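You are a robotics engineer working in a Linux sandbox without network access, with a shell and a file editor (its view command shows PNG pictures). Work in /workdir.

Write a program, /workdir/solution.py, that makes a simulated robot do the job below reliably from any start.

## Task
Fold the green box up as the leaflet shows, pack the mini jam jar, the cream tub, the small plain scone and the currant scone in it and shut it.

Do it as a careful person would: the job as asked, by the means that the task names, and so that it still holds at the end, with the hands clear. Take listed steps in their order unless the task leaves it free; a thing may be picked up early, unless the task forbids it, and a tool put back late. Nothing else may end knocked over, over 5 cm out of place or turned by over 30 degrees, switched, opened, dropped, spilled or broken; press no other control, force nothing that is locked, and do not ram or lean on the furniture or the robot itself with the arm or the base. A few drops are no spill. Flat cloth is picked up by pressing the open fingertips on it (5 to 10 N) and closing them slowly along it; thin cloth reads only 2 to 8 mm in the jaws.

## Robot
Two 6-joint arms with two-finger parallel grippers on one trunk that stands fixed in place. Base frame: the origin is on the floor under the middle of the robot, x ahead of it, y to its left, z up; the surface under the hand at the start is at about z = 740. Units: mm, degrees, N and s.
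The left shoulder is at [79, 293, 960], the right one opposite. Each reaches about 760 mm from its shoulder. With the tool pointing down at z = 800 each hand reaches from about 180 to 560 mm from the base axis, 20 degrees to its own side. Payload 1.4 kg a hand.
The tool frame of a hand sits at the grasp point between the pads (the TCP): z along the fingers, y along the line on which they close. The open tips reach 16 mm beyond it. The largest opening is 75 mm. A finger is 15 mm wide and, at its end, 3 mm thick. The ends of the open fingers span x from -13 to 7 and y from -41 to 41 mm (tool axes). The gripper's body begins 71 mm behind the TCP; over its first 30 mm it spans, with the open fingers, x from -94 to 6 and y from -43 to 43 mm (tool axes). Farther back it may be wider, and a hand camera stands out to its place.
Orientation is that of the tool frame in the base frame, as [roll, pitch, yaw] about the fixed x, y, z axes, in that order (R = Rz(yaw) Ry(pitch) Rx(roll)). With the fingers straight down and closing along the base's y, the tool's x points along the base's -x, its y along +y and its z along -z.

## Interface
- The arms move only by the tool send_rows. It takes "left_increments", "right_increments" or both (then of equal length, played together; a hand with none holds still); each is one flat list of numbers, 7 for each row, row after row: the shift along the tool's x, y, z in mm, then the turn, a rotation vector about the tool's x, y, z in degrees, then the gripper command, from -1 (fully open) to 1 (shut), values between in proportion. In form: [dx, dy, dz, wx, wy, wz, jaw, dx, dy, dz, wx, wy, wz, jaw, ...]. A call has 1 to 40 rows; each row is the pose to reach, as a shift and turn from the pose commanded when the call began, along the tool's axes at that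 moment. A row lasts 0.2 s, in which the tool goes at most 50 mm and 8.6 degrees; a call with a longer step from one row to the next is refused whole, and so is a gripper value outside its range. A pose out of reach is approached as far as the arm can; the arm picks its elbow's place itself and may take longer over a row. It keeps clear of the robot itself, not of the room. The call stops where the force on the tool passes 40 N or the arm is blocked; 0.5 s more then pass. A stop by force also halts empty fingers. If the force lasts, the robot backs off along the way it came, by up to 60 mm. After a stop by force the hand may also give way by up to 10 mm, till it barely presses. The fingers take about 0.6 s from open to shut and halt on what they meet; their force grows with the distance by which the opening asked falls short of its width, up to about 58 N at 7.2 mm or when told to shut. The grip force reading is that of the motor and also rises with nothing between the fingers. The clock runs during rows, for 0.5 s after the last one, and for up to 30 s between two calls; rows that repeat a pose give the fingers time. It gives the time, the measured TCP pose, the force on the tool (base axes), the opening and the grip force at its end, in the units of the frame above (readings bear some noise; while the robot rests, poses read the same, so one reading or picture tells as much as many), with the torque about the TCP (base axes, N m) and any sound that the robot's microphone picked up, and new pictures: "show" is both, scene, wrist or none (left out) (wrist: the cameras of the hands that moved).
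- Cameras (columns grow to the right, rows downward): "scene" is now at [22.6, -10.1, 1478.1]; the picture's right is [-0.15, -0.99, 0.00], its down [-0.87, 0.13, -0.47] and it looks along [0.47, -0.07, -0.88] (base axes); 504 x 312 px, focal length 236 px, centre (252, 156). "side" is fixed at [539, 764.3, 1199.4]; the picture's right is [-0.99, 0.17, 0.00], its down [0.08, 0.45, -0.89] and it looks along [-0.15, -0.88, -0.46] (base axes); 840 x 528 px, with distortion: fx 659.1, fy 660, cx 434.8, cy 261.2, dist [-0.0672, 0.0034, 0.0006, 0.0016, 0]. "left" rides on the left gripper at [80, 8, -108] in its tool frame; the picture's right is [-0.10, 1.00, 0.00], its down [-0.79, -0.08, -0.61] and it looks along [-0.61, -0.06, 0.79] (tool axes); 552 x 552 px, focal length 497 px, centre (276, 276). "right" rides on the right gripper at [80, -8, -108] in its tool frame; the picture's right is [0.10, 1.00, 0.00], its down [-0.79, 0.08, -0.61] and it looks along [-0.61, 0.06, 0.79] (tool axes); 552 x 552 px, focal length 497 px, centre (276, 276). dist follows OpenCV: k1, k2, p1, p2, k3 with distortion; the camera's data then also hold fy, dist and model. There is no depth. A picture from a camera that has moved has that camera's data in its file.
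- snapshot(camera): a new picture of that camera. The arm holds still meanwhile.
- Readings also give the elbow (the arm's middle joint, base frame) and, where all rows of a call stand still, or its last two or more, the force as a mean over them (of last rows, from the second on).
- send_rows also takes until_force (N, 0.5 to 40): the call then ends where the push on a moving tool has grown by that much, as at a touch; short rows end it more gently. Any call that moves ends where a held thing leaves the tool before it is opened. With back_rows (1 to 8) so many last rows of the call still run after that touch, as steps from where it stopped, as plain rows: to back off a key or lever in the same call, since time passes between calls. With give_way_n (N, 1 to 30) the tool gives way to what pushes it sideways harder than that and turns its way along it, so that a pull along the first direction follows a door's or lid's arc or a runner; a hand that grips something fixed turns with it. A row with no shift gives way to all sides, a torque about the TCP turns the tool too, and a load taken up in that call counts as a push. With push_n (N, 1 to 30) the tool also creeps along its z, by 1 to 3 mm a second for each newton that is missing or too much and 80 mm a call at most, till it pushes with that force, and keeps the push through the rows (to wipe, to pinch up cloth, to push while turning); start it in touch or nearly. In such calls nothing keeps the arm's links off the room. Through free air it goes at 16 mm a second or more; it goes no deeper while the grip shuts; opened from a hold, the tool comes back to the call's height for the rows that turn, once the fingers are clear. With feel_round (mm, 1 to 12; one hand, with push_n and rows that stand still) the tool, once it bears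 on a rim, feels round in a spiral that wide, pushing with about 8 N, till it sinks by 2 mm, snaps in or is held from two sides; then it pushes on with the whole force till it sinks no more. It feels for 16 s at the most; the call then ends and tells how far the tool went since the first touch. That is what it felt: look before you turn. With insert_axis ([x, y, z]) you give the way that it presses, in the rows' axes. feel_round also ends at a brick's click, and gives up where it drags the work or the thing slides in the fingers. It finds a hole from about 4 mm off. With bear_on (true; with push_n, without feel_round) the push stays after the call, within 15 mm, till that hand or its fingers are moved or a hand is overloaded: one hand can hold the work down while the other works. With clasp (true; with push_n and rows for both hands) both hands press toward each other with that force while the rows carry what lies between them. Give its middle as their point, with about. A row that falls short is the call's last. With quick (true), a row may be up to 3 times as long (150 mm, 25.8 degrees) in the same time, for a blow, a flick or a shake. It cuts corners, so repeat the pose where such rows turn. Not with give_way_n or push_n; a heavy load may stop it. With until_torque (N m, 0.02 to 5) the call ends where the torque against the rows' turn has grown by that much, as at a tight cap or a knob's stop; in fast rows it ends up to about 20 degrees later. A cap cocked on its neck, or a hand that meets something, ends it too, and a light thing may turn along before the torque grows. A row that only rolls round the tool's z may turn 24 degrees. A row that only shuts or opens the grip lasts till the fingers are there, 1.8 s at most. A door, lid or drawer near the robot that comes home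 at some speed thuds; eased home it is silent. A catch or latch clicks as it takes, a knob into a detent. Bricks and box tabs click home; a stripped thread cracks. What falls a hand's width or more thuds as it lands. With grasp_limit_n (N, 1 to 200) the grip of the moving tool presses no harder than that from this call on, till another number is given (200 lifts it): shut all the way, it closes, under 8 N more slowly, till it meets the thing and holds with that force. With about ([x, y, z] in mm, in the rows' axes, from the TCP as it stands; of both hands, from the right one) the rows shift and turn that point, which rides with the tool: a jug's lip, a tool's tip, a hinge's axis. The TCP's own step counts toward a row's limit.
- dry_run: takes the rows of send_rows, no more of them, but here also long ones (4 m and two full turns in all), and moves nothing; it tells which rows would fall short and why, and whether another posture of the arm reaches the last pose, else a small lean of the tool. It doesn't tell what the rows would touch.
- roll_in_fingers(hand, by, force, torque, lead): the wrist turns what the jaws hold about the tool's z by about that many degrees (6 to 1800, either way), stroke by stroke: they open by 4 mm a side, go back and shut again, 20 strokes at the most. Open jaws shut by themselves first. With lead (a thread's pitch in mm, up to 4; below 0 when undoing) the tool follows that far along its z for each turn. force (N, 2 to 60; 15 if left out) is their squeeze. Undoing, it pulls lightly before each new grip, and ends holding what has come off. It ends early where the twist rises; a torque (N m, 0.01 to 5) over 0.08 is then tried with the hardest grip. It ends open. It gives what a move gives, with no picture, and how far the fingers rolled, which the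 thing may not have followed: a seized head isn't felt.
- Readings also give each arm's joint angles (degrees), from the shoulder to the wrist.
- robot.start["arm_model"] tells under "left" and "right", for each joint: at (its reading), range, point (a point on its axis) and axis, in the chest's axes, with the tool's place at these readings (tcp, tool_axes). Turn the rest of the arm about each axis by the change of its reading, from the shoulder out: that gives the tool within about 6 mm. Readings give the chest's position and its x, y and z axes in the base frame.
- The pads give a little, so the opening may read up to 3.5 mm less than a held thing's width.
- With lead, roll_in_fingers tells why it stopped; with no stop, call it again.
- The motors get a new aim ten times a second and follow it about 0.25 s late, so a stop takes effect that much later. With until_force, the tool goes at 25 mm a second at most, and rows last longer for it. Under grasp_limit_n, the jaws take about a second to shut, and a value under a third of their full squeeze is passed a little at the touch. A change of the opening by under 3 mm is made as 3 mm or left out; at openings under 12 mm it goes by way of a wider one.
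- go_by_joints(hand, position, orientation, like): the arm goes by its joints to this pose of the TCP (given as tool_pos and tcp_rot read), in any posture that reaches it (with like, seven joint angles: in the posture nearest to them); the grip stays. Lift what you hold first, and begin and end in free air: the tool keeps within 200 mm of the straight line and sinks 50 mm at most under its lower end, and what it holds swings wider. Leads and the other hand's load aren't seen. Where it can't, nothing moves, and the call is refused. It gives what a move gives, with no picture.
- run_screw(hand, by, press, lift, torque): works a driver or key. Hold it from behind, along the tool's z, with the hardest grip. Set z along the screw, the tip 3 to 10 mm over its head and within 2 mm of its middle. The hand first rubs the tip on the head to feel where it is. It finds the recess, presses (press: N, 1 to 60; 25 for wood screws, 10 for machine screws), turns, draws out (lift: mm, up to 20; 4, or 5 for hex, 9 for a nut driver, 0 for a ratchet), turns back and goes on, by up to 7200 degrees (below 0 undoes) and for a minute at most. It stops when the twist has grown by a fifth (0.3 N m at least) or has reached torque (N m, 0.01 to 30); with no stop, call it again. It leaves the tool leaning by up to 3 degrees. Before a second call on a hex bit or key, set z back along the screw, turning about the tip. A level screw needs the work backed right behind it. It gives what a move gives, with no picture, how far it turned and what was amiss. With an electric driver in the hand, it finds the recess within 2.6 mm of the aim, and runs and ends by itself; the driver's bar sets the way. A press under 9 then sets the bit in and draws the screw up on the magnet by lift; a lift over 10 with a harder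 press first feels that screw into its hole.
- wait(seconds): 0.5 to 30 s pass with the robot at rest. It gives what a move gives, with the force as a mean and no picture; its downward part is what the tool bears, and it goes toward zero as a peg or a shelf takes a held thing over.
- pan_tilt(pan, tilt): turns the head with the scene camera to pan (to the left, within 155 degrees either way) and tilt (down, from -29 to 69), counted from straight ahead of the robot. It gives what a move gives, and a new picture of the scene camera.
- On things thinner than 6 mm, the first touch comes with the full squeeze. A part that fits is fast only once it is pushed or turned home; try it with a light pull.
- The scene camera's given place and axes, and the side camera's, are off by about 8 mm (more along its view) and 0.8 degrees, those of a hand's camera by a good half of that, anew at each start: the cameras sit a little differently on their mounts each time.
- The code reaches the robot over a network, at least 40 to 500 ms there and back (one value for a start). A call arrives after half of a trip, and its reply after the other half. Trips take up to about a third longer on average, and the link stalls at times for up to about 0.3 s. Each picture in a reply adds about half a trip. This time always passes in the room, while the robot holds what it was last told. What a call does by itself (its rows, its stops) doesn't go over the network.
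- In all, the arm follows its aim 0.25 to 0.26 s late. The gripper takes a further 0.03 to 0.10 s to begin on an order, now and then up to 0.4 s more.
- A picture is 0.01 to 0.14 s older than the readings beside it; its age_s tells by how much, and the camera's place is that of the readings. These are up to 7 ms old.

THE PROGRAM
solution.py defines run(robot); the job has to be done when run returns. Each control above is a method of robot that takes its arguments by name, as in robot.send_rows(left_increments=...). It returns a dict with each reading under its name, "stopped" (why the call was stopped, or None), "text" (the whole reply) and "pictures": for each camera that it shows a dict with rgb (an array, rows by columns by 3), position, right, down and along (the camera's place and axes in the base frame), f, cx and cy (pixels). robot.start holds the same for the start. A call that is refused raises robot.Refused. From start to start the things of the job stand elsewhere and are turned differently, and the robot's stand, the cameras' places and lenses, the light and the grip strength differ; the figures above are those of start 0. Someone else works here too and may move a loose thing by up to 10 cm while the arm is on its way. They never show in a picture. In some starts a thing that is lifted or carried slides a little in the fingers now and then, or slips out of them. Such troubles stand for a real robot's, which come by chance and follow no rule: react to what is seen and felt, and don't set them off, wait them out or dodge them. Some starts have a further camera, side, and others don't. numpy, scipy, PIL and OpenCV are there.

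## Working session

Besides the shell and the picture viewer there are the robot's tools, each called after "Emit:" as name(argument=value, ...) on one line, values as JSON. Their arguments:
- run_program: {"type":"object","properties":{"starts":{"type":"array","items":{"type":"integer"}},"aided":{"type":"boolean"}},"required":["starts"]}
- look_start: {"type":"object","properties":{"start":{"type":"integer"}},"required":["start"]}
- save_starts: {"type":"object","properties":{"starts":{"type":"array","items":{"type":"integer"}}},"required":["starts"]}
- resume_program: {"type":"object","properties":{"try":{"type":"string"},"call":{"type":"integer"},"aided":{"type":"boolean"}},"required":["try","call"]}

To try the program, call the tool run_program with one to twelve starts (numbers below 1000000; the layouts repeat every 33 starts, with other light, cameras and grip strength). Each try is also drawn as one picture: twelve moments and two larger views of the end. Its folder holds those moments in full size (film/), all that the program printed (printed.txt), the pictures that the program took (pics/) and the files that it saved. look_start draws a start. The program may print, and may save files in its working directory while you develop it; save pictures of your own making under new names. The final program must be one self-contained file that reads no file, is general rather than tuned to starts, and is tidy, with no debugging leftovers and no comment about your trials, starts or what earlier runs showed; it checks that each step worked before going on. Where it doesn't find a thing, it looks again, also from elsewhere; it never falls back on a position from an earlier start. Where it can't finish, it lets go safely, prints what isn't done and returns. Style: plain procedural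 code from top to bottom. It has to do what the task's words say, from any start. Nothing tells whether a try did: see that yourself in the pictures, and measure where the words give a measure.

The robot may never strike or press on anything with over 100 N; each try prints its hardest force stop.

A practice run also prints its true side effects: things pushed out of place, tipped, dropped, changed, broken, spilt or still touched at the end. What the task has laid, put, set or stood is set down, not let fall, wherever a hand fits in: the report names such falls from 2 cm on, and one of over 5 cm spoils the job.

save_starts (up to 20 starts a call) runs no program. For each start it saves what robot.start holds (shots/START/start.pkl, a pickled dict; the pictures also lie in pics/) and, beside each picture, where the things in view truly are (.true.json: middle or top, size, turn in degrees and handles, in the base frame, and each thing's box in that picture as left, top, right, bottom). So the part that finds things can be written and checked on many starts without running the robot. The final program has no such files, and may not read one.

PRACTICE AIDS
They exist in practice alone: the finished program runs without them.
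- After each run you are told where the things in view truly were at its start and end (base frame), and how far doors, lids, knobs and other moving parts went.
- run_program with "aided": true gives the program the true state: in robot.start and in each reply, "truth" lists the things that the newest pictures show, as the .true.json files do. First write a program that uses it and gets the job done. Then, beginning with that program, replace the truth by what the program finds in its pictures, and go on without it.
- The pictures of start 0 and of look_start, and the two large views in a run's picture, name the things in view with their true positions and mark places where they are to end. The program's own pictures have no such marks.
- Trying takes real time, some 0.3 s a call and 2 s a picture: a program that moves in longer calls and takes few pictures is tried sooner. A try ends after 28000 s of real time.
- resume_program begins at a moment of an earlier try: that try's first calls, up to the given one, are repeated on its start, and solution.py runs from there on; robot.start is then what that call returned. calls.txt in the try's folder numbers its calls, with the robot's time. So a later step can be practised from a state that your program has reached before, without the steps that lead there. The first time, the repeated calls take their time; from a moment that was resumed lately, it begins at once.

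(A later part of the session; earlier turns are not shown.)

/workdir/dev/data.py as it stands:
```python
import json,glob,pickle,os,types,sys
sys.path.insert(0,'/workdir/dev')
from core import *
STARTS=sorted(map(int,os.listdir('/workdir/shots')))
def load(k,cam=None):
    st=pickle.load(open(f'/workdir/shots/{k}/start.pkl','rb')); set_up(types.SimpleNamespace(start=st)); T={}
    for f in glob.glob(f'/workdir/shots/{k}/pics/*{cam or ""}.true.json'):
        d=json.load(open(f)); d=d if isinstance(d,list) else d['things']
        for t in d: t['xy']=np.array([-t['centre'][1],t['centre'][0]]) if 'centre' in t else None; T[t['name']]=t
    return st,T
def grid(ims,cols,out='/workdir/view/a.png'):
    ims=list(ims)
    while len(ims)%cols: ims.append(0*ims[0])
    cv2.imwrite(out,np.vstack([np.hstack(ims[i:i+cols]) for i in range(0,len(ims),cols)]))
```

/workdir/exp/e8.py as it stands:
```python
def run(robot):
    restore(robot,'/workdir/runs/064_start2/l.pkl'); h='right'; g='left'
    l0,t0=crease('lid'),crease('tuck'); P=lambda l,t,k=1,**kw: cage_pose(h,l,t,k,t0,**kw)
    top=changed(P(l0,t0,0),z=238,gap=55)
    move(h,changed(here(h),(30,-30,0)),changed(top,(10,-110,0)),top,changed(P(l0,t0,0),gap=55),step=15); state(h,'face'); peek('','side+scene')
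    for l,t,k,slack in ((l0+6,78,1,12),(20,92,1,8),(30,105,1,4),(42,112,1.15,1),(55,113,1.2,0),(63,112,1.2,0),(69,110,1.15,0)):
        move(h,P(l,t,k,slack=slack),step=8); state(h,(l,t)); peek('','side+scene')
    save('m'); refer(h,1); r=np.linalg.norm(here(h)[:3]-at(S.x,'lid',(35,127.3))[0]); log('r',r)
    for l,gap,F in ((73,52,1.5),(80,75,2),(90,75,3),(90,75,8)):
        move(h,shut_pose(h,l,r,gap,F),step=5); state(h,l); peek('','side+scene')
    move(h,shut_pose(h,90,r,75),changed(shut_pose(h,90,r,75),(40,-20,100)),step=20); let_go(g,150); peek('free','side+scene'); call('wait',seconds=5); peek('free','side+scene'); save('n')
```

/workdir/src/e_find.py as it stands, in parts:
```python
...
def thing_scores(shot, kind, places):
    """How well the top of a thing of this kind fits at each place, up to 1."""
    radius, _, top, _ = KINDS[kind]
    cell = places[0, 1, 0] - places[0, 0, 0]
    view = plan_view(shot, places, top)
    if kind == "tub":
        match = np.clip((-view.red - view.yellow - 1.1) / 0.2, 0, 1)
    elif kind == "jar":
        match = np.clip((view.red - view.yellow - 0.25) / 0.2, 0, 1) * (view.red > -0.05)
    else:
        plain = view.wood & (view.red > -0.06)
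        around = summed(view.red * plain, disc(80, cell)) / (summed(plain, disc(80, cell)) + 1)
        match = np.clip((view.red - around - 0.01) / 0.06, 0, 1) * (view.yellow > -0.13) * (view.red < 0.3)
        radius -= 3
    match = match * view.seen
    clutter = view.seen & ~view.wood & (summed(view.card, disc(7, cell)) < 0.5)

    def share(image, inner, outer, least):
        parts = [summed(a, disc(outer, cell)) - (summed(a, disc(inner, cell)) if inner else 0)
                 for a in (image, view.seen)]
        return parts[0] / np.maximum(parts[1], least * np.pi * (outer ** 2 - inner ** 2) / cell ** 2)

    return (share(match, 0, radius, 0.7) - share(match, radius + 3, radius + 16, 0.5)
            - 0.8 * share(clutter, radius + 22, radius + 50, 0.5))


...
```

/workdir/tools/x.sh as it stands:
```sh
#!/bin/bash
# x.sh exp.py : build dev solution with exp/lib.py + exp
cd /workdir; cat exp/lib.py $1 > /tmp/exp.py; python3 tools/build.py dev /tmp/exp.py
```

```bash
cd /workdir; sed -i 's/np.clip((-view.red - view.yellow - 1.1) \/ 0.2, 0, 1)/np.clip((-view.red - view.yellow - 0.85) \/ 0.15, 0, 1)/; s/np.clip((view.red - view.yellow - 0.25) \/ 0.2, 0, 1) \* (view.red > -0.05)/np.clip((view.red - view.yellow - 0.2) \/ 0.15, 0, 1) * (view.red > -0.06)/' src/e_find.py; tools/x.sh exp/e8.py; (cd dev; python3 t_find.py); for r in 036 037 039 044 045 047 048 054; do echo "=== $r"; sed -n '/^def run(/,$p' runs/${r}_start2/solution.py | cut -c1-330; done
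```

```text
2 blank 0.5 [-16.  -8.   0.]
32 blank 0.44 [-2. 75. 19.]
78 blank 0.47 [-5.  1.  1.]
jar 30 
 true [(0.67, 83), (0.74, 20), (0.75, 7), (0.79, 4), (0.79, 76), (0.8, 10)] 
 false [(0.24, 67.0, -640.0, 324.0), (0.24, 82.0, -504.0, 412.0), (0.32, 3.0, -688.0, 336.0), (0.38, 5.0, -572.0, 384.0), (0.45, 29.0, -644.0, 476.0)]
tub 29 
 true [(0.5, 29), (0.62, 71), (0.62, 76), (0.67, 78), (0.68, 16), (0.68, 19)] 
 false [(0.01, 44.0, 292.0, 380.0), (0.03, 1.0, 304.0, 476.0), (0.11, 6.0, 352.0, 356.0), (0.14, 69.0, 260.0, 476.0), (0.19, 2.0, 392.0, 492.0)]
scone 52 
 true [(0.42, 81), (0.52, 7), (0.53, 67), (0.56, 18), (0.56, 77), (0.57, 83)] 
 false [(0.4, 23.0, -584.0, 584.0), (0.41, 20.0, -488.0, 400.0), (0.44, 26.0, -444.0, 460.0), (0.5, 80.0, -396.0, 448.0), (0.64, 72.0, -480.0, 420.0)]
0.8610811233520508
=== 036
def run(robot):
    restore(robot,'/workdir/runs/035_start2/e.pkl')
    hand='right'; s=1; d=1
    p=pose(s*92,d*104,3,0,(s*50,-10))
    move(hand,changed(here(hand),z=70),on_box(changed(p,(s*80,0,50))),on_box(changed(p,(s*75,0,0))))
    for dx in (50,30,22,15,8,0,-5):
        ok=move(hand,on_box(changed(p,(dx,0,0))),step=8); state(hand,dx); peek('',hand)
        if not ok: log(S.reply['text']); return
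    for a in (5,10,20,30,40):
        move(hand,on_box(changed(arc(changed(p,z=-2),'back',a),push=(-s*2,-d*4*sin(a),4*cos(a)*min(a/14,1)))),step=8); state(hand,a); peek('',hand)
    peek()
    move(hand,changed(here(hand),(s*30,0,0)),changed(here(hand),(s*80,0,0))); peek('released',hand); save('w')
=== 037
def run(robot):
    restore(robot,'/workdir/runs/036_start2/w.pkl')
    hand='right'; name='right back ear'
    def P(a,F=0,r=42):
        q=arc(pose(99.6+r,92,-2,0,(0,0),push=(0,0,F)),name,a); q[3:6]=(20,25,-10); return on_box(q)
    move(hand,changed(here(hand),z=80),P(30))
    for top in (130,145,160,178):
        move(hand,*[P(a,max(0,(a-60)/100*4.5)) for a in np.linspace(60,top,8)],step=10); state(hand,top); peek('',hand)
        move(hand,*[P(a) for a in np.linspace(top,60,6)],step=15); peek('rel',hand)
    save('x')
=== 039
def run(robot):
    restore(robot,'/workdir/runs/037_start2/x.pkl')
    let_go('left',80); move('left',pose(-230,330,150,-30,(0,-10),0))
    hand='right'
    move(hand,changed(here(hand),z=100))
    stroke(hand,0,51,30,25,-3); save('y')
=== 044
def run(robot):
    restore(robot,'/workdir/runs/042_start2/b.pkl'); cheat()
    P=lambda th,F=0,r=47: on_box(arc(pose(35,-61.5-r,-2.5,65,np.array((36,-29))+min(th/90,1)*np.array((-11,-1)),push=(0,0,F)),'front',th))
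    move('right',changed(here('right'),(20,-20,60)))
    h=pose(-30,15,3,0,(-15,8),70)
    move('left',on_box(changed(h,z=40)))
    move('left',on_box(changed(h,z=3)),on_box(changed(h,push=(0,0,-22))),step=8); state('left','hold'); cheat()
    move('right',changed(P(30),(15,-35,50)),changed(P(30),(10,-25,0)))
    a,F=sweep('right',P,25,168); peek(); state('left')
    move('right',*[P(t,F*(t-90)/80) for t in (150,130,110,90)],P(70),changed(P(70),(0,-10,40)),step=20); peek('rel')
    let_go('left',110); cheat(); save('b')
=== 045
def run(robot):
    restore(robot,'/workdir/runs/044_start2/b.pkl'); cheat()
    move('left',pose(-170,380,130,0,(-15,0),0)); move('right',changed(here('right'),z=150))
    grip_front('right'); cheat()
    front_ear('left',-37); back_ear('left'); cheat(); save('a')
    move('left',changed(here('left'),(-60,-60,30)))
    ungrip('right'); move('right',changed(here('right'),(90,0,20),gap=0)); cheat(); grip_front('left'); cheat()
    front_ear('right',-37); cheat(); save('b')
=== 047
def run(robot):
    restore(robot,'/workdir/runs/045_start2/b.pkl'); cheat()
    raise_flap('right',(31,380)); save('a')
    move('right',pose(260,330,150,20,(10,-10),40))
    ungrip('left',(-20,0,70)); cheat()
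    carry('left',(-282,363),(-260,560),5,0,(0,0),(0,-15)); peek('parked')
    grip_front('right'); cheat(); save('b')
    raise_flap('left',(0,365)); cheat(); save('c')
    def free(): ungrip('right',(20,0,70)); move('right',changed(here('right'),(120,0,20)))
    raise_back('left',free); save('d')
    roll('right'); save('e')
    ungrip('right',(0,-20,60),30); peek('rel'); save('f')
=== 048
def run(robot):
    restore(robot,'/workdir/runs/047_start2/a.pkl'); cheat(); h='right'
    P=stroke(h,17,72,5); move(h,P(38,0,2),step=10); ungrip(h,(0,-15,50)); peek('rest','right')
    P=stroke(h,back_now(35),90,5); move(h,P(47,0,2),step=10); ungrip(h,(0,-15,70)); peek('rest','right')
    move('right',changed(here(h),z=170),pose(260,330,190,20,(10,-10),40))
    ungrip('left',(-20,0,70)); cheat()
    carry('left',(-282,363),(-260,560),4,0,(0,0),(0,-15)); cheat(); save('a')
    grip_front('right'); cheat(); save('b')
    raise_flap('left',(10,370)); cheat(); save('c'); h='left'
    P=stroke(h,back_now(45),90,0); move(h,changed(P(94,0,20),(0,0,2)),step=10); state(h,'pressed')
    ungrip('right',(20,0,90)); move('right',changed(here('right'),(120,0,40))); cheat(); save('d')
    roll('right'); save('e')
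    ungrip('right',(0,-20,60),30); peek('rel'); save('f')
=== 054
def run(robot):
    restore(robot,'/workdir/runs/048_start2/c.pkl'); g='right'; h='left'
    move(g,changed(here(g)),changed(here(g),(-22,20,5)),changed(here(g),(-22,20,0)),changed(here(g),(-22,20,0),push=(0,0,-8)),step=10); cheat()
    P=stroke(h,32,88,5); move(h,P(58,0,2),step=10); ungrip(h,(0,-30,60))
    P=stroke(h,back_now(40),89,6); move(h,P(89,0,15),step=10); state(h,'pressed'); peek('','side+scene')
    move(g,changed(here(g)),step=10); ungrip(g,(20,0,90)); move(g,changed(here(g),(120,0,40))); cheat(); save('d')
    roll(g); save('e')
    ungrip(g,(0,-40,60),36); peek('rel'); save('f')
```

```bash
cd /workdir; for r in 032 033 034 035 040 041 042 043 058 059 060 061; do echo "=== $r"; sed -n '/^def run(/,$p' runs/${r}_start2/solution.py | cut -c1-300; done; grep -n -A8 '^def stroke' runs/039_start2/solution.py | cut -c1-250; for r in 035 039 044; do cut -c1-200 runs/${r}_start2/log.txt | sed 's/  */ /g' | head -24; done
```

```text
=== 032
def run(robot):
    restore(robot,'/workdir/runs/025_start2/h.pkl')
    S.x[BOX][1]+=1
    lift_ear('right','right front ear'); save('e')
    hand='right'; s=1; d=-1
    p=pose(s*92,d*106,3,0,(s*50,0))
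    move(hand,on_box(changed(p,(s*85,0,50))),on_box(changed(p,(s*65,0,8))))
    for dx in (40,30,22,15,8,0,-5):
        ok=move(hand,on_box(changed(p,(dx,0,0))),step=8); state(hand,dx); log(S.reply['right_moment'],S.reply['right_joint angles'],S.reply['left_force']); peek('',hand)
        if not ok: log(S.reply['text']); break
=== 033
def run(robot):
    restore(robot,'/workdir/runs/025_start2/h.pkl')
    S.x[BOX][1]+=1
    hand='right'; name='right back ear'
    def P(alpha,N,a,f=.7,side=0): return on_box(arc(pose(155.4,89,1,0,(alpha,0),60,1,(-N,side,f*a/12)),name,a,-1))
    for tag,series in (('lessN',[(8,n,0) for n in (3,2.2,1.6,1.2,.8,.4)]),('moreN',[(8,n,0) for n in (6,8,10,13)]),('alpha',[(a,4,0) for a in (14,20,26,32,38,45)]),
            ('side',[(8,4,s) for s in (1,2,3,4)]),('alpha2',[(a,2.5,0) for a in (14,20,26,32,38,45)]),('neg',[(a,4,0) for a in (5,2,-1)])):
        p=pose(155.4,89,1,0,(8,0),60,1)
        move(hand,on_box(changed(p,(8,0,30))),on_box(changed(p,(6,0,12))))
        move(hand,on_box(changed(p,(4,0,0),push=(0,0,-3))),step=5)
        move(hand,on_box(changed(p,push=(-6,0,-4))),step=5)
        move(hand,P(8,4,0),P(8,4,7),P(8,4,14),step=5); call('snapshot',camera=hand); out=[round(TRUTH['green box '+name]['now'],1)]
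        for alpha,N,side in series:
            if out[-1]<3: break
            move(hand,P(alpha,N,14,side=side),step=5,spin=3); call('snapshot',camera=hand); out+=[(alpha,N,side,*to_box(tip(hand)).round(1).tolist()),round(TRUTH['green box '+name]['now'],1)]
        log(tag,*out); truth()
        move(hand,changed(here(hand),(10,0,25)))
=== 034
def run(robot):
    restore(robot,'/workdir/runs/025_start2/h.pkl')
    S.x[BOX][1]+=1
    hand='right'; name='right back ear'
    for tag,alpha,gap,fing in (('open4',4.5,52,1),('closed10',10,0,0),('closed4',4,0,0),('closed18',18,0,0)):
        def P(N,a,f=.7,side=0): return on_box(arc(pose(155.4+2*(gap==0),89,1,0,(alpha,0),gap,fing,(-N,side,f*a/12)),name,a,-1))
        p=pose(155.4+2*(gap==0),89,1,0,(alpha,0),gap,fing)
        move(hand,on_box(changed(p,(8,0,30))),on_box(changed(p,(6,0,12))))
        move(hand,on_box(changed(p,(4,0,0),push=(0,0,-3))),step=5)
        move(hand,on_box(changed(p,push=(-6,0,-4))),step=5); state(hand)
        move(hand,P(5,0),P(5,7),P(5,14),step=5); call('snapshot',camera=hand); out=[round(TRUTH['green box '+name]['now'],1)]
        for N in (3,2.2,1.7,1.3,1,.7):
            if out[-1]<3: break
            move(hand,P(N,14),step=5,spin=3); call('snapshot',camera=hand); out+=[(N,),round(TRUTH['green box '+name]['now'],1)]
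        log(tag,*out); truth()
        move(hand,changed(here(hand),(10,0,25)))
    let_go('left'); move('left',pose(-250,300,150))
    for tag,yaw,lean,gap,N,way in (('closed',30,(0,0),0,5,(-1,0)),('closed10',30,(0,0),0,12,(1,0)),('lean trail',0,(-25,-10),0,6,(-1,0)),('lean lead',0,(-25,-10),0,6,(1,0)),('open',0,(0,-5),70,6,(-1,0)),('open y',0,(0,-5),70,6,(0,1))):
        p=on_box(pose(50,-30,3,yaw,lean,gap)); w=np.r_[way,0.]
        move(hand,changed(p,z=40),changed(p,z=10)); move(hand,changed(p,push=-N*Z),step=8); a=tip(hand); peek(tag,hand)
        move(hand,changed(p,push=N*(.5*w-Z)),changed(p,25*w,push=N*(.5*w-Z)),step=8); log(tip(hand)-a); peek('',hand)
        let_go(hand,30); peek('',hand)
=== 035
def run(robot):
    restore(robot,'/workdir/runs/025_start2/h.pkl')
    S.x[BOX][1]+=1
    lift_ear('right','right back ear'); lift_ear('right','right front ear'); save('e')
    hand='right'; s=1; d=-1
    p=pose(s*92,d*106,3,0,(s*50,0))
    move(hand,on_box(changed(p,(s*85,0,50))),on_box(changed(p,(s*65,0,8))))
    for dx in (40,30,22,15,8,0,-5):
        ok=move(hand,on_box(changed(p,(dx,0,0))),step=8); state(hand,dx); peek('',hand)
        if not ok: log(S.reply['text']); break
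=== 040
def run(robot):
    restore(robot,'/workdir/runs/039_start2/y.pkl')
    expect_crease('back',20,2); expect_crease('right back ear',90,3); expect_crease('right front ear',6,2)
    P=lambda th,F=0: on_box(arc(pose(-35,-114,-1.5,-70,(-22,np.interp(th,(0,15,90,165),(-50,-50,-35,-30))),push=(0,0,F)),'front',th))
    a=changed(P(0),z=5)
    move('left',changed(a,(0,-50,110)),changed(a,(0,-40,15)),a); state('left','under'); peek()
    h=pose(30,15,3,0,(20,8),70)
    move('right',on_box(changed(h,z=110)),on_box(changed(h,z=40)))
    move('right',on_box(changed(h,z=3)),on_box(changed(h,push=(0,0,-22))),step=8); state('right','hold'); peek(); save('a')
    for ths in ((12,20,30),(45,60),(75,90),(105,120),(135,150),(160,168)):
        move('left',*[P(t,(.4*t+8.4)*10/53) for t in ths],step=12); state('left',ths[-1]); state('right'); peek('','left')
    peek()
    move('left',*[P(t,(t-90)*10/53) for t in (150,130,110,90)],P(70),changed(P(70),(0,-10,40)),step=20); peek('rel')
    let_go('right',110); expect_crease('front',88,5); peek(); save('b')
=== 041
def run(robot):
    restore(robot,'/workdir/runs/017_start2/a.pkl')
    jump('left',pose(-100,380,120,-45))
    for yaw,lean,z,x in ((-90,(0,0),10,-50),(-90,(0,0),60,-50),(-90,(0,0),120,-50),(-90,(0,0),170,-50),(0,(0,0),10,-50),(0,(0,0),60,-50),(0,(0,0),-40,-50),(-90,(0,-50),10,0),(-90,(0,-50),100,0),(-90,(-48,-25),10,0),(-90,(-22,-50),10,0),(-90,(0,-30),10,0),(-90,(0,-70),30,0),(0,(-50,0),10,-150)):
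        probe('left',pose(x,400,z,yaw,lean),pose(x,120,z,yaw,lean))
    pickle.dump(OUT,open('out.pkl','wb'))
=== 042
def run(robot):
    restore(robot,'/workdir/runs/039_start2/y.pkl')
    expect_crease('back',20,2); expect_crease('right back ear',90,3); expect_crease('right front ear',6,2)
    P=lambda th,F=0: on_box(arc(pose(35,-113,-2.5,65,np.array((36,-29))+min(th/90,1)*np.array((-11,-1)),push=(0,0,F)),'front',th))
    a=changed(P(0),z=4)
    move('right',changed(a,(30,-20,130)),changed(a,(20,-25,50)),changed(a,(10,-15,15)),a); state('right','under'); peek()
    h=pose(-30,15,3,0,(-15,8),70)
    move('left',on_box(changed(h,z=110)),on_box(changed(h,z=40)))
    move('left',on_box(changed(h,z=3)),on_box(changed(h,push=(0,0,-22))),step=8); state('left','hold'); peek(); save('a')
    for ths in ((12,20,30),(45,60),(75,90),(105,120),(135,150),(160,168)):
        move('right',*[P(t,(.4*t+8.4)*10/53) for t in ths],step=12); state('right',ths[-1]); peek('','right')
    peek()
    move('right',*[P(t,(t-90)*10/53) for t in (150,130,110,90)],P(70),changed(P(70),(0,-10,40)),step=20); peek('rel')
    let_go('left',110); expect_crease('front',88,5); peek(); save('b')
=== 043
def run(robot):
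    restore(robot,'/workdir/runs/042_start2/b.pkl'); cheat()
    P=lambda th,F=0,r=45: on_box(arc(pose(35,-61.5-r,-2.5,65,np.array((36,-29))+min(th/90,1)*np.array((-11,-1)),push=(0,0,F)),'front',th))
    move('right',changed(here('right'),(20,-20,60)))
    h=pose(-30,15,3,0,(-15,8),70)
    move('left',on_box(changed(h,z=40)))
    move('left',on_box(changed(h,z=3)),on_box(changed(h,push=(0,0,-22))),step=8); state('left','hold'); cheat()
    move('right',changed(P(30),(15,-35,50)),changed(P(30),(10,-25,0)))
    M=lambda t: 8*min(t-36,.4*t+8.4)
    lead('right',[P(t,M(t)/45) for t in range(42,170,14)],step=12); peek(); state('left')
    move('right',*[P(t,(t-90)*6/45) for t in (150,130,110,90)],P(70),changed(P(70),(0,-10,40)),step=20); peek('rel')
    let_go('left',110); cheat(); save('b')
=== 058
def run(robot):
    restore(robot,'/workdir/runs/056_start2/f.pkl'); h='right'; g='left'
    cheat()
    move(h,wall_pose(h,110,30,x=112,pitch=15),wall_pose(h,35,30,x=112,pitch=15),step=20); move(h,*[wall_pose(h,35,0,x=100,pitch=15)]*4); state(h,'grip')
    move(h,wall_pose(h,35,0,10,x=100,pitch=15),step=10); state(h,'down'); peek()
    ungrip(g,(0,-10,70),36); peek('ear free','side+scene'); cheat()
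    roll(g)
    move(g,*[wall_pose(g,9,30,x=112)]*3,wall_pose(g,110,30,x=112),step=20); peek('left free','side+scene')
    ungrip(h,(0,-20,90),30); peek('free','side+scene'); save('h')
=== 059
def run(robot):
    restore(robot,'/workdir/runs/058_start2/rl.pkl'); h='right'; g='left'
    seat(g); save('h')
=== 060
def run(robot):
    restore(robot,'/workdir/runs/058_start2/rl.pkl'); h='right'; g='left'
    seat(g)
    move(h,wall_pose(h,35,0,x=100,pitch=15),step=20); move(h,*[seat_pose(h,35,26,pitch=15,y=-4,inward=6)]*3,seat_pose(h,32,30,inward=8)); 
    seat(h); unseat(g); unseat(h); cheat(); save('h')
    grip_side(h); fold_wing(g); save('i')
=== 061
def run(robot):
    restore(robot,'/workdir/runs/060_start2/h.pkl'); h='right'; g='left'
    S.x[CREASE['back']]=89
    move(h,on_box(pose(190,-30,200,60,(40,0),50)),step=35)
    grip_tuck(h); fold_wing(g); save('i')
    grip_tuck(g); drop_tuck(h); move(h,changed(here(h),(60,-50,-40)),step=30); fold_wing(h); save('j')
    for t,l,F in ((15,-12,5),(40,-20,5),(70,-20,5),(98,-20,5)):
        move(g,tuck_grip(g,t,l,0,F),step=12); state(g,t); peek('','side+scene')
    move(g,tuck_grip(g,75,-15,0,2),step=12); drop_tuck(g,52,-10,30); peek('rel','side+scene'); save('k')
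775:def stroke(hand,th0,th1,v,u,lean0):
776-    P=lambda th,gap=0,F=0: on_box(wall_pose(th,v,u,lean0-(th-th0),gap,F))
777-    move(hand,changed(P(th0,40),(0,-10,60)),P(th0,40),step=20)
778-    move(hand,P(th0),P(th0),P(th0),P(th0),grasp_limit_n=200); state(hand,'grasp'); mom(hand)
779-    for a in np.linspace(th0,th1,4)[1:]:
780-        move(hand,P(a,0,5),step=8,spin=4); state(hand,a); mom(hand); peek('',hand)
781-    peek()
782-    move(hand,P(th1-20,0,2),step=8,spin=4); peek('back20',hand)
783-    move(hand,P(th1-20,40),P(th1-20,40),P(th1-20,40),changed(P(th1-20,40),(0,-30,70))); peek('rel',hand)
#38 preload r tip [156.3 90.4 0.5] err [-1. 1.4 -0.5] F [ 8.5 -6.3 3.4] gap 0.0 
#39 lifted r tip [146.2 90.6 33.8] err [ 3.3 1.6 -6. ] F [ 4.8 -0.5 0.8] gap 0.0 
#40 TRUTH rBaEa=36 (32.0, 392.0, 741.0, 0.0, 0)
#42 released TRUTH rBaEa=14 (32.0, 392.0, 741.0, 0.0, 0)
#44 preload r tip [156.6 -88.7 2. ] err [-0.8 0.3 1. ] F [ 8.6 -3.8 4.9] gap 0.0 
#45 lifted r tip [129.1 -83.1 39.7] err [-13.7 6. -0.1] F [ 0.1 -1.1 -2.5] gap 0.0 
#46 TRUTH rFrEa=6 (32.0, 392.0, 741.0, 0.0, 0)
#48 released TRUTH rFrEa=6 (32.0, 392.0, 741.0, 0.0, 0)
#48 SAVED e
#50 40 r tip [ 130.4 -108.6 4.5] err [-1.6 -2.6 1.5] F [ 1.4 -2.1 4.6] gap 0.0 
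#51 TRUTH (30.0, 392.0, 741.0, -1.0, 0)
#52 30 r tip [ 120.8 -107.5 4.8] err [-1.2 -1.4 1.8] F [ 2.8 2.7 -2.8] gap 0.0 
#53 TRUTH rFrEa=1 (30.0, 392.0, 741.0, -1.0, 0)
#54 22 r tip [ 112.9 -106.6 4.6] err [-1.1 -0.5 1.6] F [ 1.8 2. -2.2] gap 0.0 
#55 TRUTH rFrEa=2 (30.0, 392.0, 741.0, -1.0, 0)
#56 15 r tip [ 106.8 -107.5 4.8] err [-0.2 -1.5 1.8] F [ 0.9 0.1 -0.6] gap 0.0 
#57 TRUTH rFrEa=3 (30.0, 392.0, 741.0, -1.0, 0)
#58 8 r tip [ 99.7 -106.1 4.7] err [-0.3 -0.1 1.7] F [ 1.3 2. -0.5] gap 0.0 
#59 TRUTH rFrEa=5 (30.0, 392.0, 741.0, -1.0, 0)
#60 0 r tip [ 91.3 -106.6 4.7] err [-0.7 -0.6 1.7] F [ 1.7 1.3 -1.1] gap 0.0 
#61 TRUTH rFrEa=5 (30.0, 392.0, 741.0, -1.0, 0)
#62 -5 r tip [ 86.3 -106.5 4.5] err [-0.7 -0.5 1.5] F [0. 1.2 0.4] gap 0.0 
#63 TRUTH rFrEa=5 (30.0, 392.0, 741.0, -1.0, 0)
#98 grasp r tip [99.6 93.1 25.4] err [-0. 1.6 -1.1] F [ 0.1 -1.9 1.5] gap 2.0 
#98 M [-50. -20. -80.] grip 60.0
#99 17.0 r tip [100.3 84.1 33.9] err [ 0.7 1.2 -0.3] F [-1.1 7.2 3.8] gap 2.0 
#99 M [-390. -20. 40.] grip 59.7
#100 TRUTH Ba=17 rBaEa=89 rFrEa=6 (32.0, 392.0, 741.0, -1.0, 0)
#101 34.0 r tip [100.6 73.7 39.4] err [1. 1.3 0.4] F [-1.2 4.9 3.9] gap 2.0 
#101 M [-300. 20. 10.] grip 59.9
#102 TRUTH Ba=34 rBaEa=89 rFrEa=6 (32.0, 392.0, 741.0, -1.0, 0)
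#103 51.0 r tip [99.8 61.2 41.8] err [0.2 0.3 1.2] F [ 0.2 -0.1 9. ] gap 2.0 
#103 M [-310. 40. -40.] grip 60.1
#104 TRUTH Ba=51 rBaEa=89 rFrEa=6 (32.0, 392.0, 741.0, -1.0, 0)
#105 TRUTH Ba=51 rBaEa=89 rFrEa=6 (32.0, 392.0, 741.0, -1.0, 0)
#107 back20 TRUTH Ba=31 rBaEa=89 rFrEa=6 (32.0, 392.0, 741.0, -1.0, 0)
#109 rel TRUTH Ba=19 rBaEa=90 rFrEa=6 (32.0, 396.0, 762.0, -1.0, 20)
#109 SAVED y
#132 cheat TRUTH Ba=18 Fr=38 rBaEa=90 rFrEa=6 (30.0, 409.0, 761.0, 1.0, 18)
#135 hold l tip [-33.6 16.7 10.8] err [-3.6 1.6 7.8] F [ 0.4 -1.5 27.4] gap 69.3 
#136 cheat TRUTH Ba=18 Fr=38 rBaEa=90 rFrEa=6 (30.0, 405.0, 741.0, 0.0, 0)
#138 sweep 38 lag 5.2 force 0.8 [ 34.2 -107.7 25.4]
#139 sweep 45 lag 1.5 force 2.2 [ 34.1 -101.8 33.1]
#140 sweep 56 lag -9.4 force 3.2 [ 33.9 -85.3 45.7]
#141 sweep 80 lag -6.7 force 2.9 [ 34. -67.9 52.5]
#142 sweep 101 lag 3.6 force 2.8 [ 32.8 -60. 46.6]
#143 sweep 110 lag 0.6 force 4.3 [ 33.2 -49.9 46.5]
#144 sweep 122 lag -1.0 force 5.2 [ 33.4 -38.1 44.3]
#145 sweep 137 lag -1.5 force 5.6 [ 33.3 -27.1 38. ]
#146 sweep 151 lag 3.8 force 5.4 [ 33.2 -21.4 32.7]
#147 sweep 160 lag 6.1 force 9.5 [ 33.8 -18.5 28.5]
#148 sweep 165 lag 6.2 force 14.2 [ 34.3 -15.8 24.4]
#149 sweep 168 lag 1.9 force 16 [ 35. -13.6 18. ]
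#150 TRUTH Ba=18 Fr=160 lFrEa=-74 rBaEa=90 rFrEa=-74 rTo=1 (30.0, 406.0, 741.0, 1.0, 0)
#150 l tip [-34.1 16.7 9.8] err [-3.9 1.2 6.8] F [ 1.7 0.3 26.2] gap 69.3 
#152 rel TRUTH Ba=18 Fr=88 lFrEa=-37 rBaEa=90 rFrEa=-37 (30.0, 406.0, 741.0, 1.0, 0)
#154 cheat TRUTH Ba=18 Fr=88 lFrEa=-37 rBaEa=90 rFrEa=-37 rTo=1 (30.0, 409.0, 761.0, 1.0, 19)
#154 SAVED b
```

```bash
cd /workdir; cut -c1-220 runs/034_start2/log.txt | sed 's/  */ /g'; cut -c1-330 runs/033_start2/log.txt | sed 's/  */ /g' | grep -v TRUTH; sed -n '/^def run(/,$p' runs/025_start2/solution.py | cut -c1-250; cut -c1-200 runs/025_start2/log.txt | sed 's/  */ /g' | head -12;  cut -c1-200 runs/037_start2/log.txt | sed 's/  */ /g'
```

```text
#39 r tip [154.6 88.3 0.6] err [-0.8 -0.7 -0.4] F [ 8.5 -5.9 4.5] gap 51.5 
#45 open4 10.0 (3,) 12.1 (2.2,) 0.0
#45 TRUTH (32.0, 392.0, 741.0, 0.0, 0)
#49 r tip [156.9 88.4 0.6] err [-0.5 -0.5 -0.4] F [ 9. -6.3 5.4] gap 0.0 
#53 closed10 15.6 (3,) 1.1
#53 TRUTH rBaEa=1 (32.0, 392.0, 741.0, 0.0, 0)
#57 r tip [156.7 86.5 0.6] err [-0.7 -2.5 -0.4] F [ 8.6 -7.5 5.2] gap 0.0 
#69 closed4 13.0 (3,) 13.3 (2.2,) 13.4 (1.7,) 13.3 (1.3,) 12.4 (1,) 2.2
#69 TRUTH rBaEa=2 (32.0, 392.0, 741.0, 0.0, 0)
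#73 r tip [156.7 87.1 1.1] err [-0.7 -1.9 0.1] F [ 7.4 -5.1 5.6] gap 0.0 
#87 closed18 13.5 (3,) 15.0 (2.2,) 15.1 (1.7,) 15.2 (1.3,) 15.1 (1,) 15.0 (0.7,) 2.2
#87 TRUTH rBaEa=2 (32.0, 392.0, 741.0, 0.0, 0)
#93 closed TRUTH rBaEa=2 (32.0, 392.0, 741.0, 0.0, 0)
#94 [-24.3 2. 0.2]
#95 TRUTH rBaEa=2 (19.0, 394.0, 741.0, -1.0, 0)
#97 TRUTH rBaEa=2 (19.0, 394.0, 741.0, -1.0, 0)
#100 closed10 TRUTH rBaEa=2 (19.0, 394.0, 741.0, -1.0, 0)
#101 [24. 2.1 0.3]
#102 TRUTH rBaEa=2 (32.0, 394.0, 741.0, -1.0, 0)
#104 TRUTH rBaEa=2 (32.0, 394.0, 741.0, -1.0, 0)
#107 lean trail TRUTH rBaEa=2 (32.0, 394.0, 741.0, -1.0, 0)
#108 [-24.3 -1.2 -0.8]
#109 TRUTH rBaEa=2 (15.0, 394.0, 741.0, -2.0, 0)
#111 TRUTH rBaEa=2 (15.0, 395.0, 742.0, -2.0, 0)
#114 lean lead TRUTH rBaEa=2 (15.0, 395.0, 741.0, -2.0, 0)
#115 [26.3 1.2 0.5]
#116 TRUTH rBaEa=2 (34.0, 394.0, 741.0, -1.0, 0)
#118 TRUTH rBaEa=2 (34.0, 394.0, 741.0, 0.0, 0)
#121 open TRUTH rBaEa=2 (34.0, 394.0, 741.0, 0.0, 0)
#122 [-28.1 3.5 -0.1]
#123 TRUTH rBaEa=2 (21.0, 396.0, 741.0, -1.0, 0)
#125 TRUTH rBaEa=2 (21.0, 396.0, 741.0, -1.0, 0)
#128 open y TRUTH rBaEa=2 (21.0, 396.0, 741.0, -1.0, 0)
#129 [-1.8 26.7 -0.6]
#130 TRUTH rBaEa=2 (19.0, 409.0, 741.0, 0.0, 0)
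#132 TRUTH rBaEa=2 (19.0, 409.0, 741.0, 0.0, 0)
#47 lessN 10.3 (8, 3, 0, 152.7, 86.9, 11.2) 10.8 (8, 2.2, 0, 153.1, 87.1, 11.7) 11.0 (8, 1.6, 0, 151.1, 88.7, 14.3) 0.0
#61 moreN 11.3 (8, 6, 0, 153.5, 88.4, 12.2) 11.6 (8, 8, 0, 152.4, 88.2, 12.5) 11.4 (8, 10, 0, 151.8, 88.4, 12.1) 11.3 (8, 13, 0, 145.9, 90.9, 11.9) 10.8
#75 alpha 9.6 (14, 4, 0, 147.4, 86.2, 11.3) 10.6 (20, 4, 0, 147.1, 86.3, 11.9) 11.1 (26, 4, 0, 146.9, 86.6, 13.8) 13.2 (32, 4, 0, 132.0, 86.8, 22.2) 0.0
#83 side 12.8 (8, 4, 1, 136.3, 98.2, 14.7) 0.1
#93 alpha2 10.5 (14, 2.5, 0, 147.8, 85.8, 11.9) 11.0 (20, 2.5, 0, 144.4, 85.5, 13.5) 0.5
#105 neg 12.2 (5, 4, 0, 147.9, 88.3, 15.5) 15.5 (2, 4, 0, 148.1, 88.1, 14.9) 14.8 (-1, 4, 0, 147.8, 88.3, 15.4) 15.2
def run(robot):
    restore(robot,'/workdir/runs/017_start2/a.pkl')
    drag('left',np.array([10,405,0.]))
    H=pose(-30,45,0,-30,(-15,0))
    p=pose(70,-127,0,90,(0,-10),40,-1)
    move('left',on_box(changed(H,z=70)))
    move('right',on_box(changed(p,(0,-8,70)))); fit_box(take('right')); estimate()
    hold('left',H,20); state('left','hold')
    save('h')
    N=6
    move('right',on_box(changed(p,(0,-6,12))))
    move('right',on_box(changed(p,(0,-5,0),push=(0,0,-3))),step=5); state('right','down')
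    move('right',on_box(changed(p,push=(0,N,-3))),step=5); state('right','preload'); peek('','right')
    q=changed(p,push=(0,N,0))
    move('right',on_box(q),*[on_box(arc(changed(q,push=(0,N,min(a/6,2.4))),'front',a)) for a in (7,14,21,28)],step=10); state('right','lifted'); peek('','right'); peek()
    move('right',changed(here('right'),(0,-25,0))); peek('released','right')
#28 pressed l tip [-2. -1.2 4.6] err [-2. -1.2 1.6] F [ 0.6 -1.8 8. ] gap 72.0 
#29 dragged l tip [3.9 1.1 4.2] err [3.9 1.1 1.2] F [ 0. -0.2 4.5] gap 72.0 
#31 fit left 92/111 [-0.2 0. 0.1 0.1 0. 0. 17.8 -1.3 -0.6]
#31 EST [ 27.8 403.7 -0.6]
#31 TRUTH (32.0, 392.0, 741.0, 0.0, 0)
#34 fit right 56/56 [ 0.3 1.3 0.4 0.1 0. 0. 1.1 -1.2 -0. ]
#34 EST [ 28.9 402.4 -0.6]
#36 hold l tip [-33.3 43.8 1.8] err [-3.3 -1.2 -1.2] F [-3.1 -2.1 21.4] gap 0.0 
#36 SAVED h
#38 down r tip [ 70.2 -136.5 2.4] err [ 0.2 -4.5 2.4] F [ 0.1 -2.9 8.4] gap 39.1 
#39 preload r tip [ 68.9 -124.9 2.2] err [-1. 2.1 2.2] F [ 2.1 -8.1 0.9] gap 39.4 
#40 TRUTH (32.0, 393.0, 741.0, 0.0, 0)
#78 130 r tip [66.4 90.8 36.4] err [-8.9 -1.1 0.5] F [ 2.7 -4.2 1.1] gap 0.0 
#79 TRUTH rBaEa=136 (31.0, 392.0, 741.0, 0.0, 0)
#81 rel TRUTH rBaEa=72 (31.0, 392.0, 741.0, 0.0, 0)
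#82 145 r tip [59.2 90.6 24.8] err [-8. -1.3 -3.7] F [ 3.3 -6.3 2.2] gap 0.0 
#83 TRUTH rBaEa=153 (31.0, 392.0, 741.0, 0.0, 0)
#85 rel TRUTH rBaEa=83 (31.0, 392.0, 741.0, 0.0, 0)
#86 160 r tip [57.6 88.8 12.4] err [-3.8 -3.2 -6.7] F [ 1.9 -3.5 1.8] gap 0.0 
#87 TRUTH rBaEa=169 (31.0, 392.0, 741.0, 0.0, 0)
#89 rel TRUTH rBaEa=93 (31.0, 392.0, 741.0, 0.0, 0)
#90 178 r tip [58.1 87.6 9.5] err [ 0.3 -4.4 3.1] F [ 1.5 -1.3 7.4] gap 0.0 
#91 TRUTH rBaEa=172 (31.0, 392.0, 741.0, 0.0, 0)
#93 rel TRUTH rBaEa=99 (31.0, 392.0, 741.0, 0.0, 0)
#93 SAVED x
```

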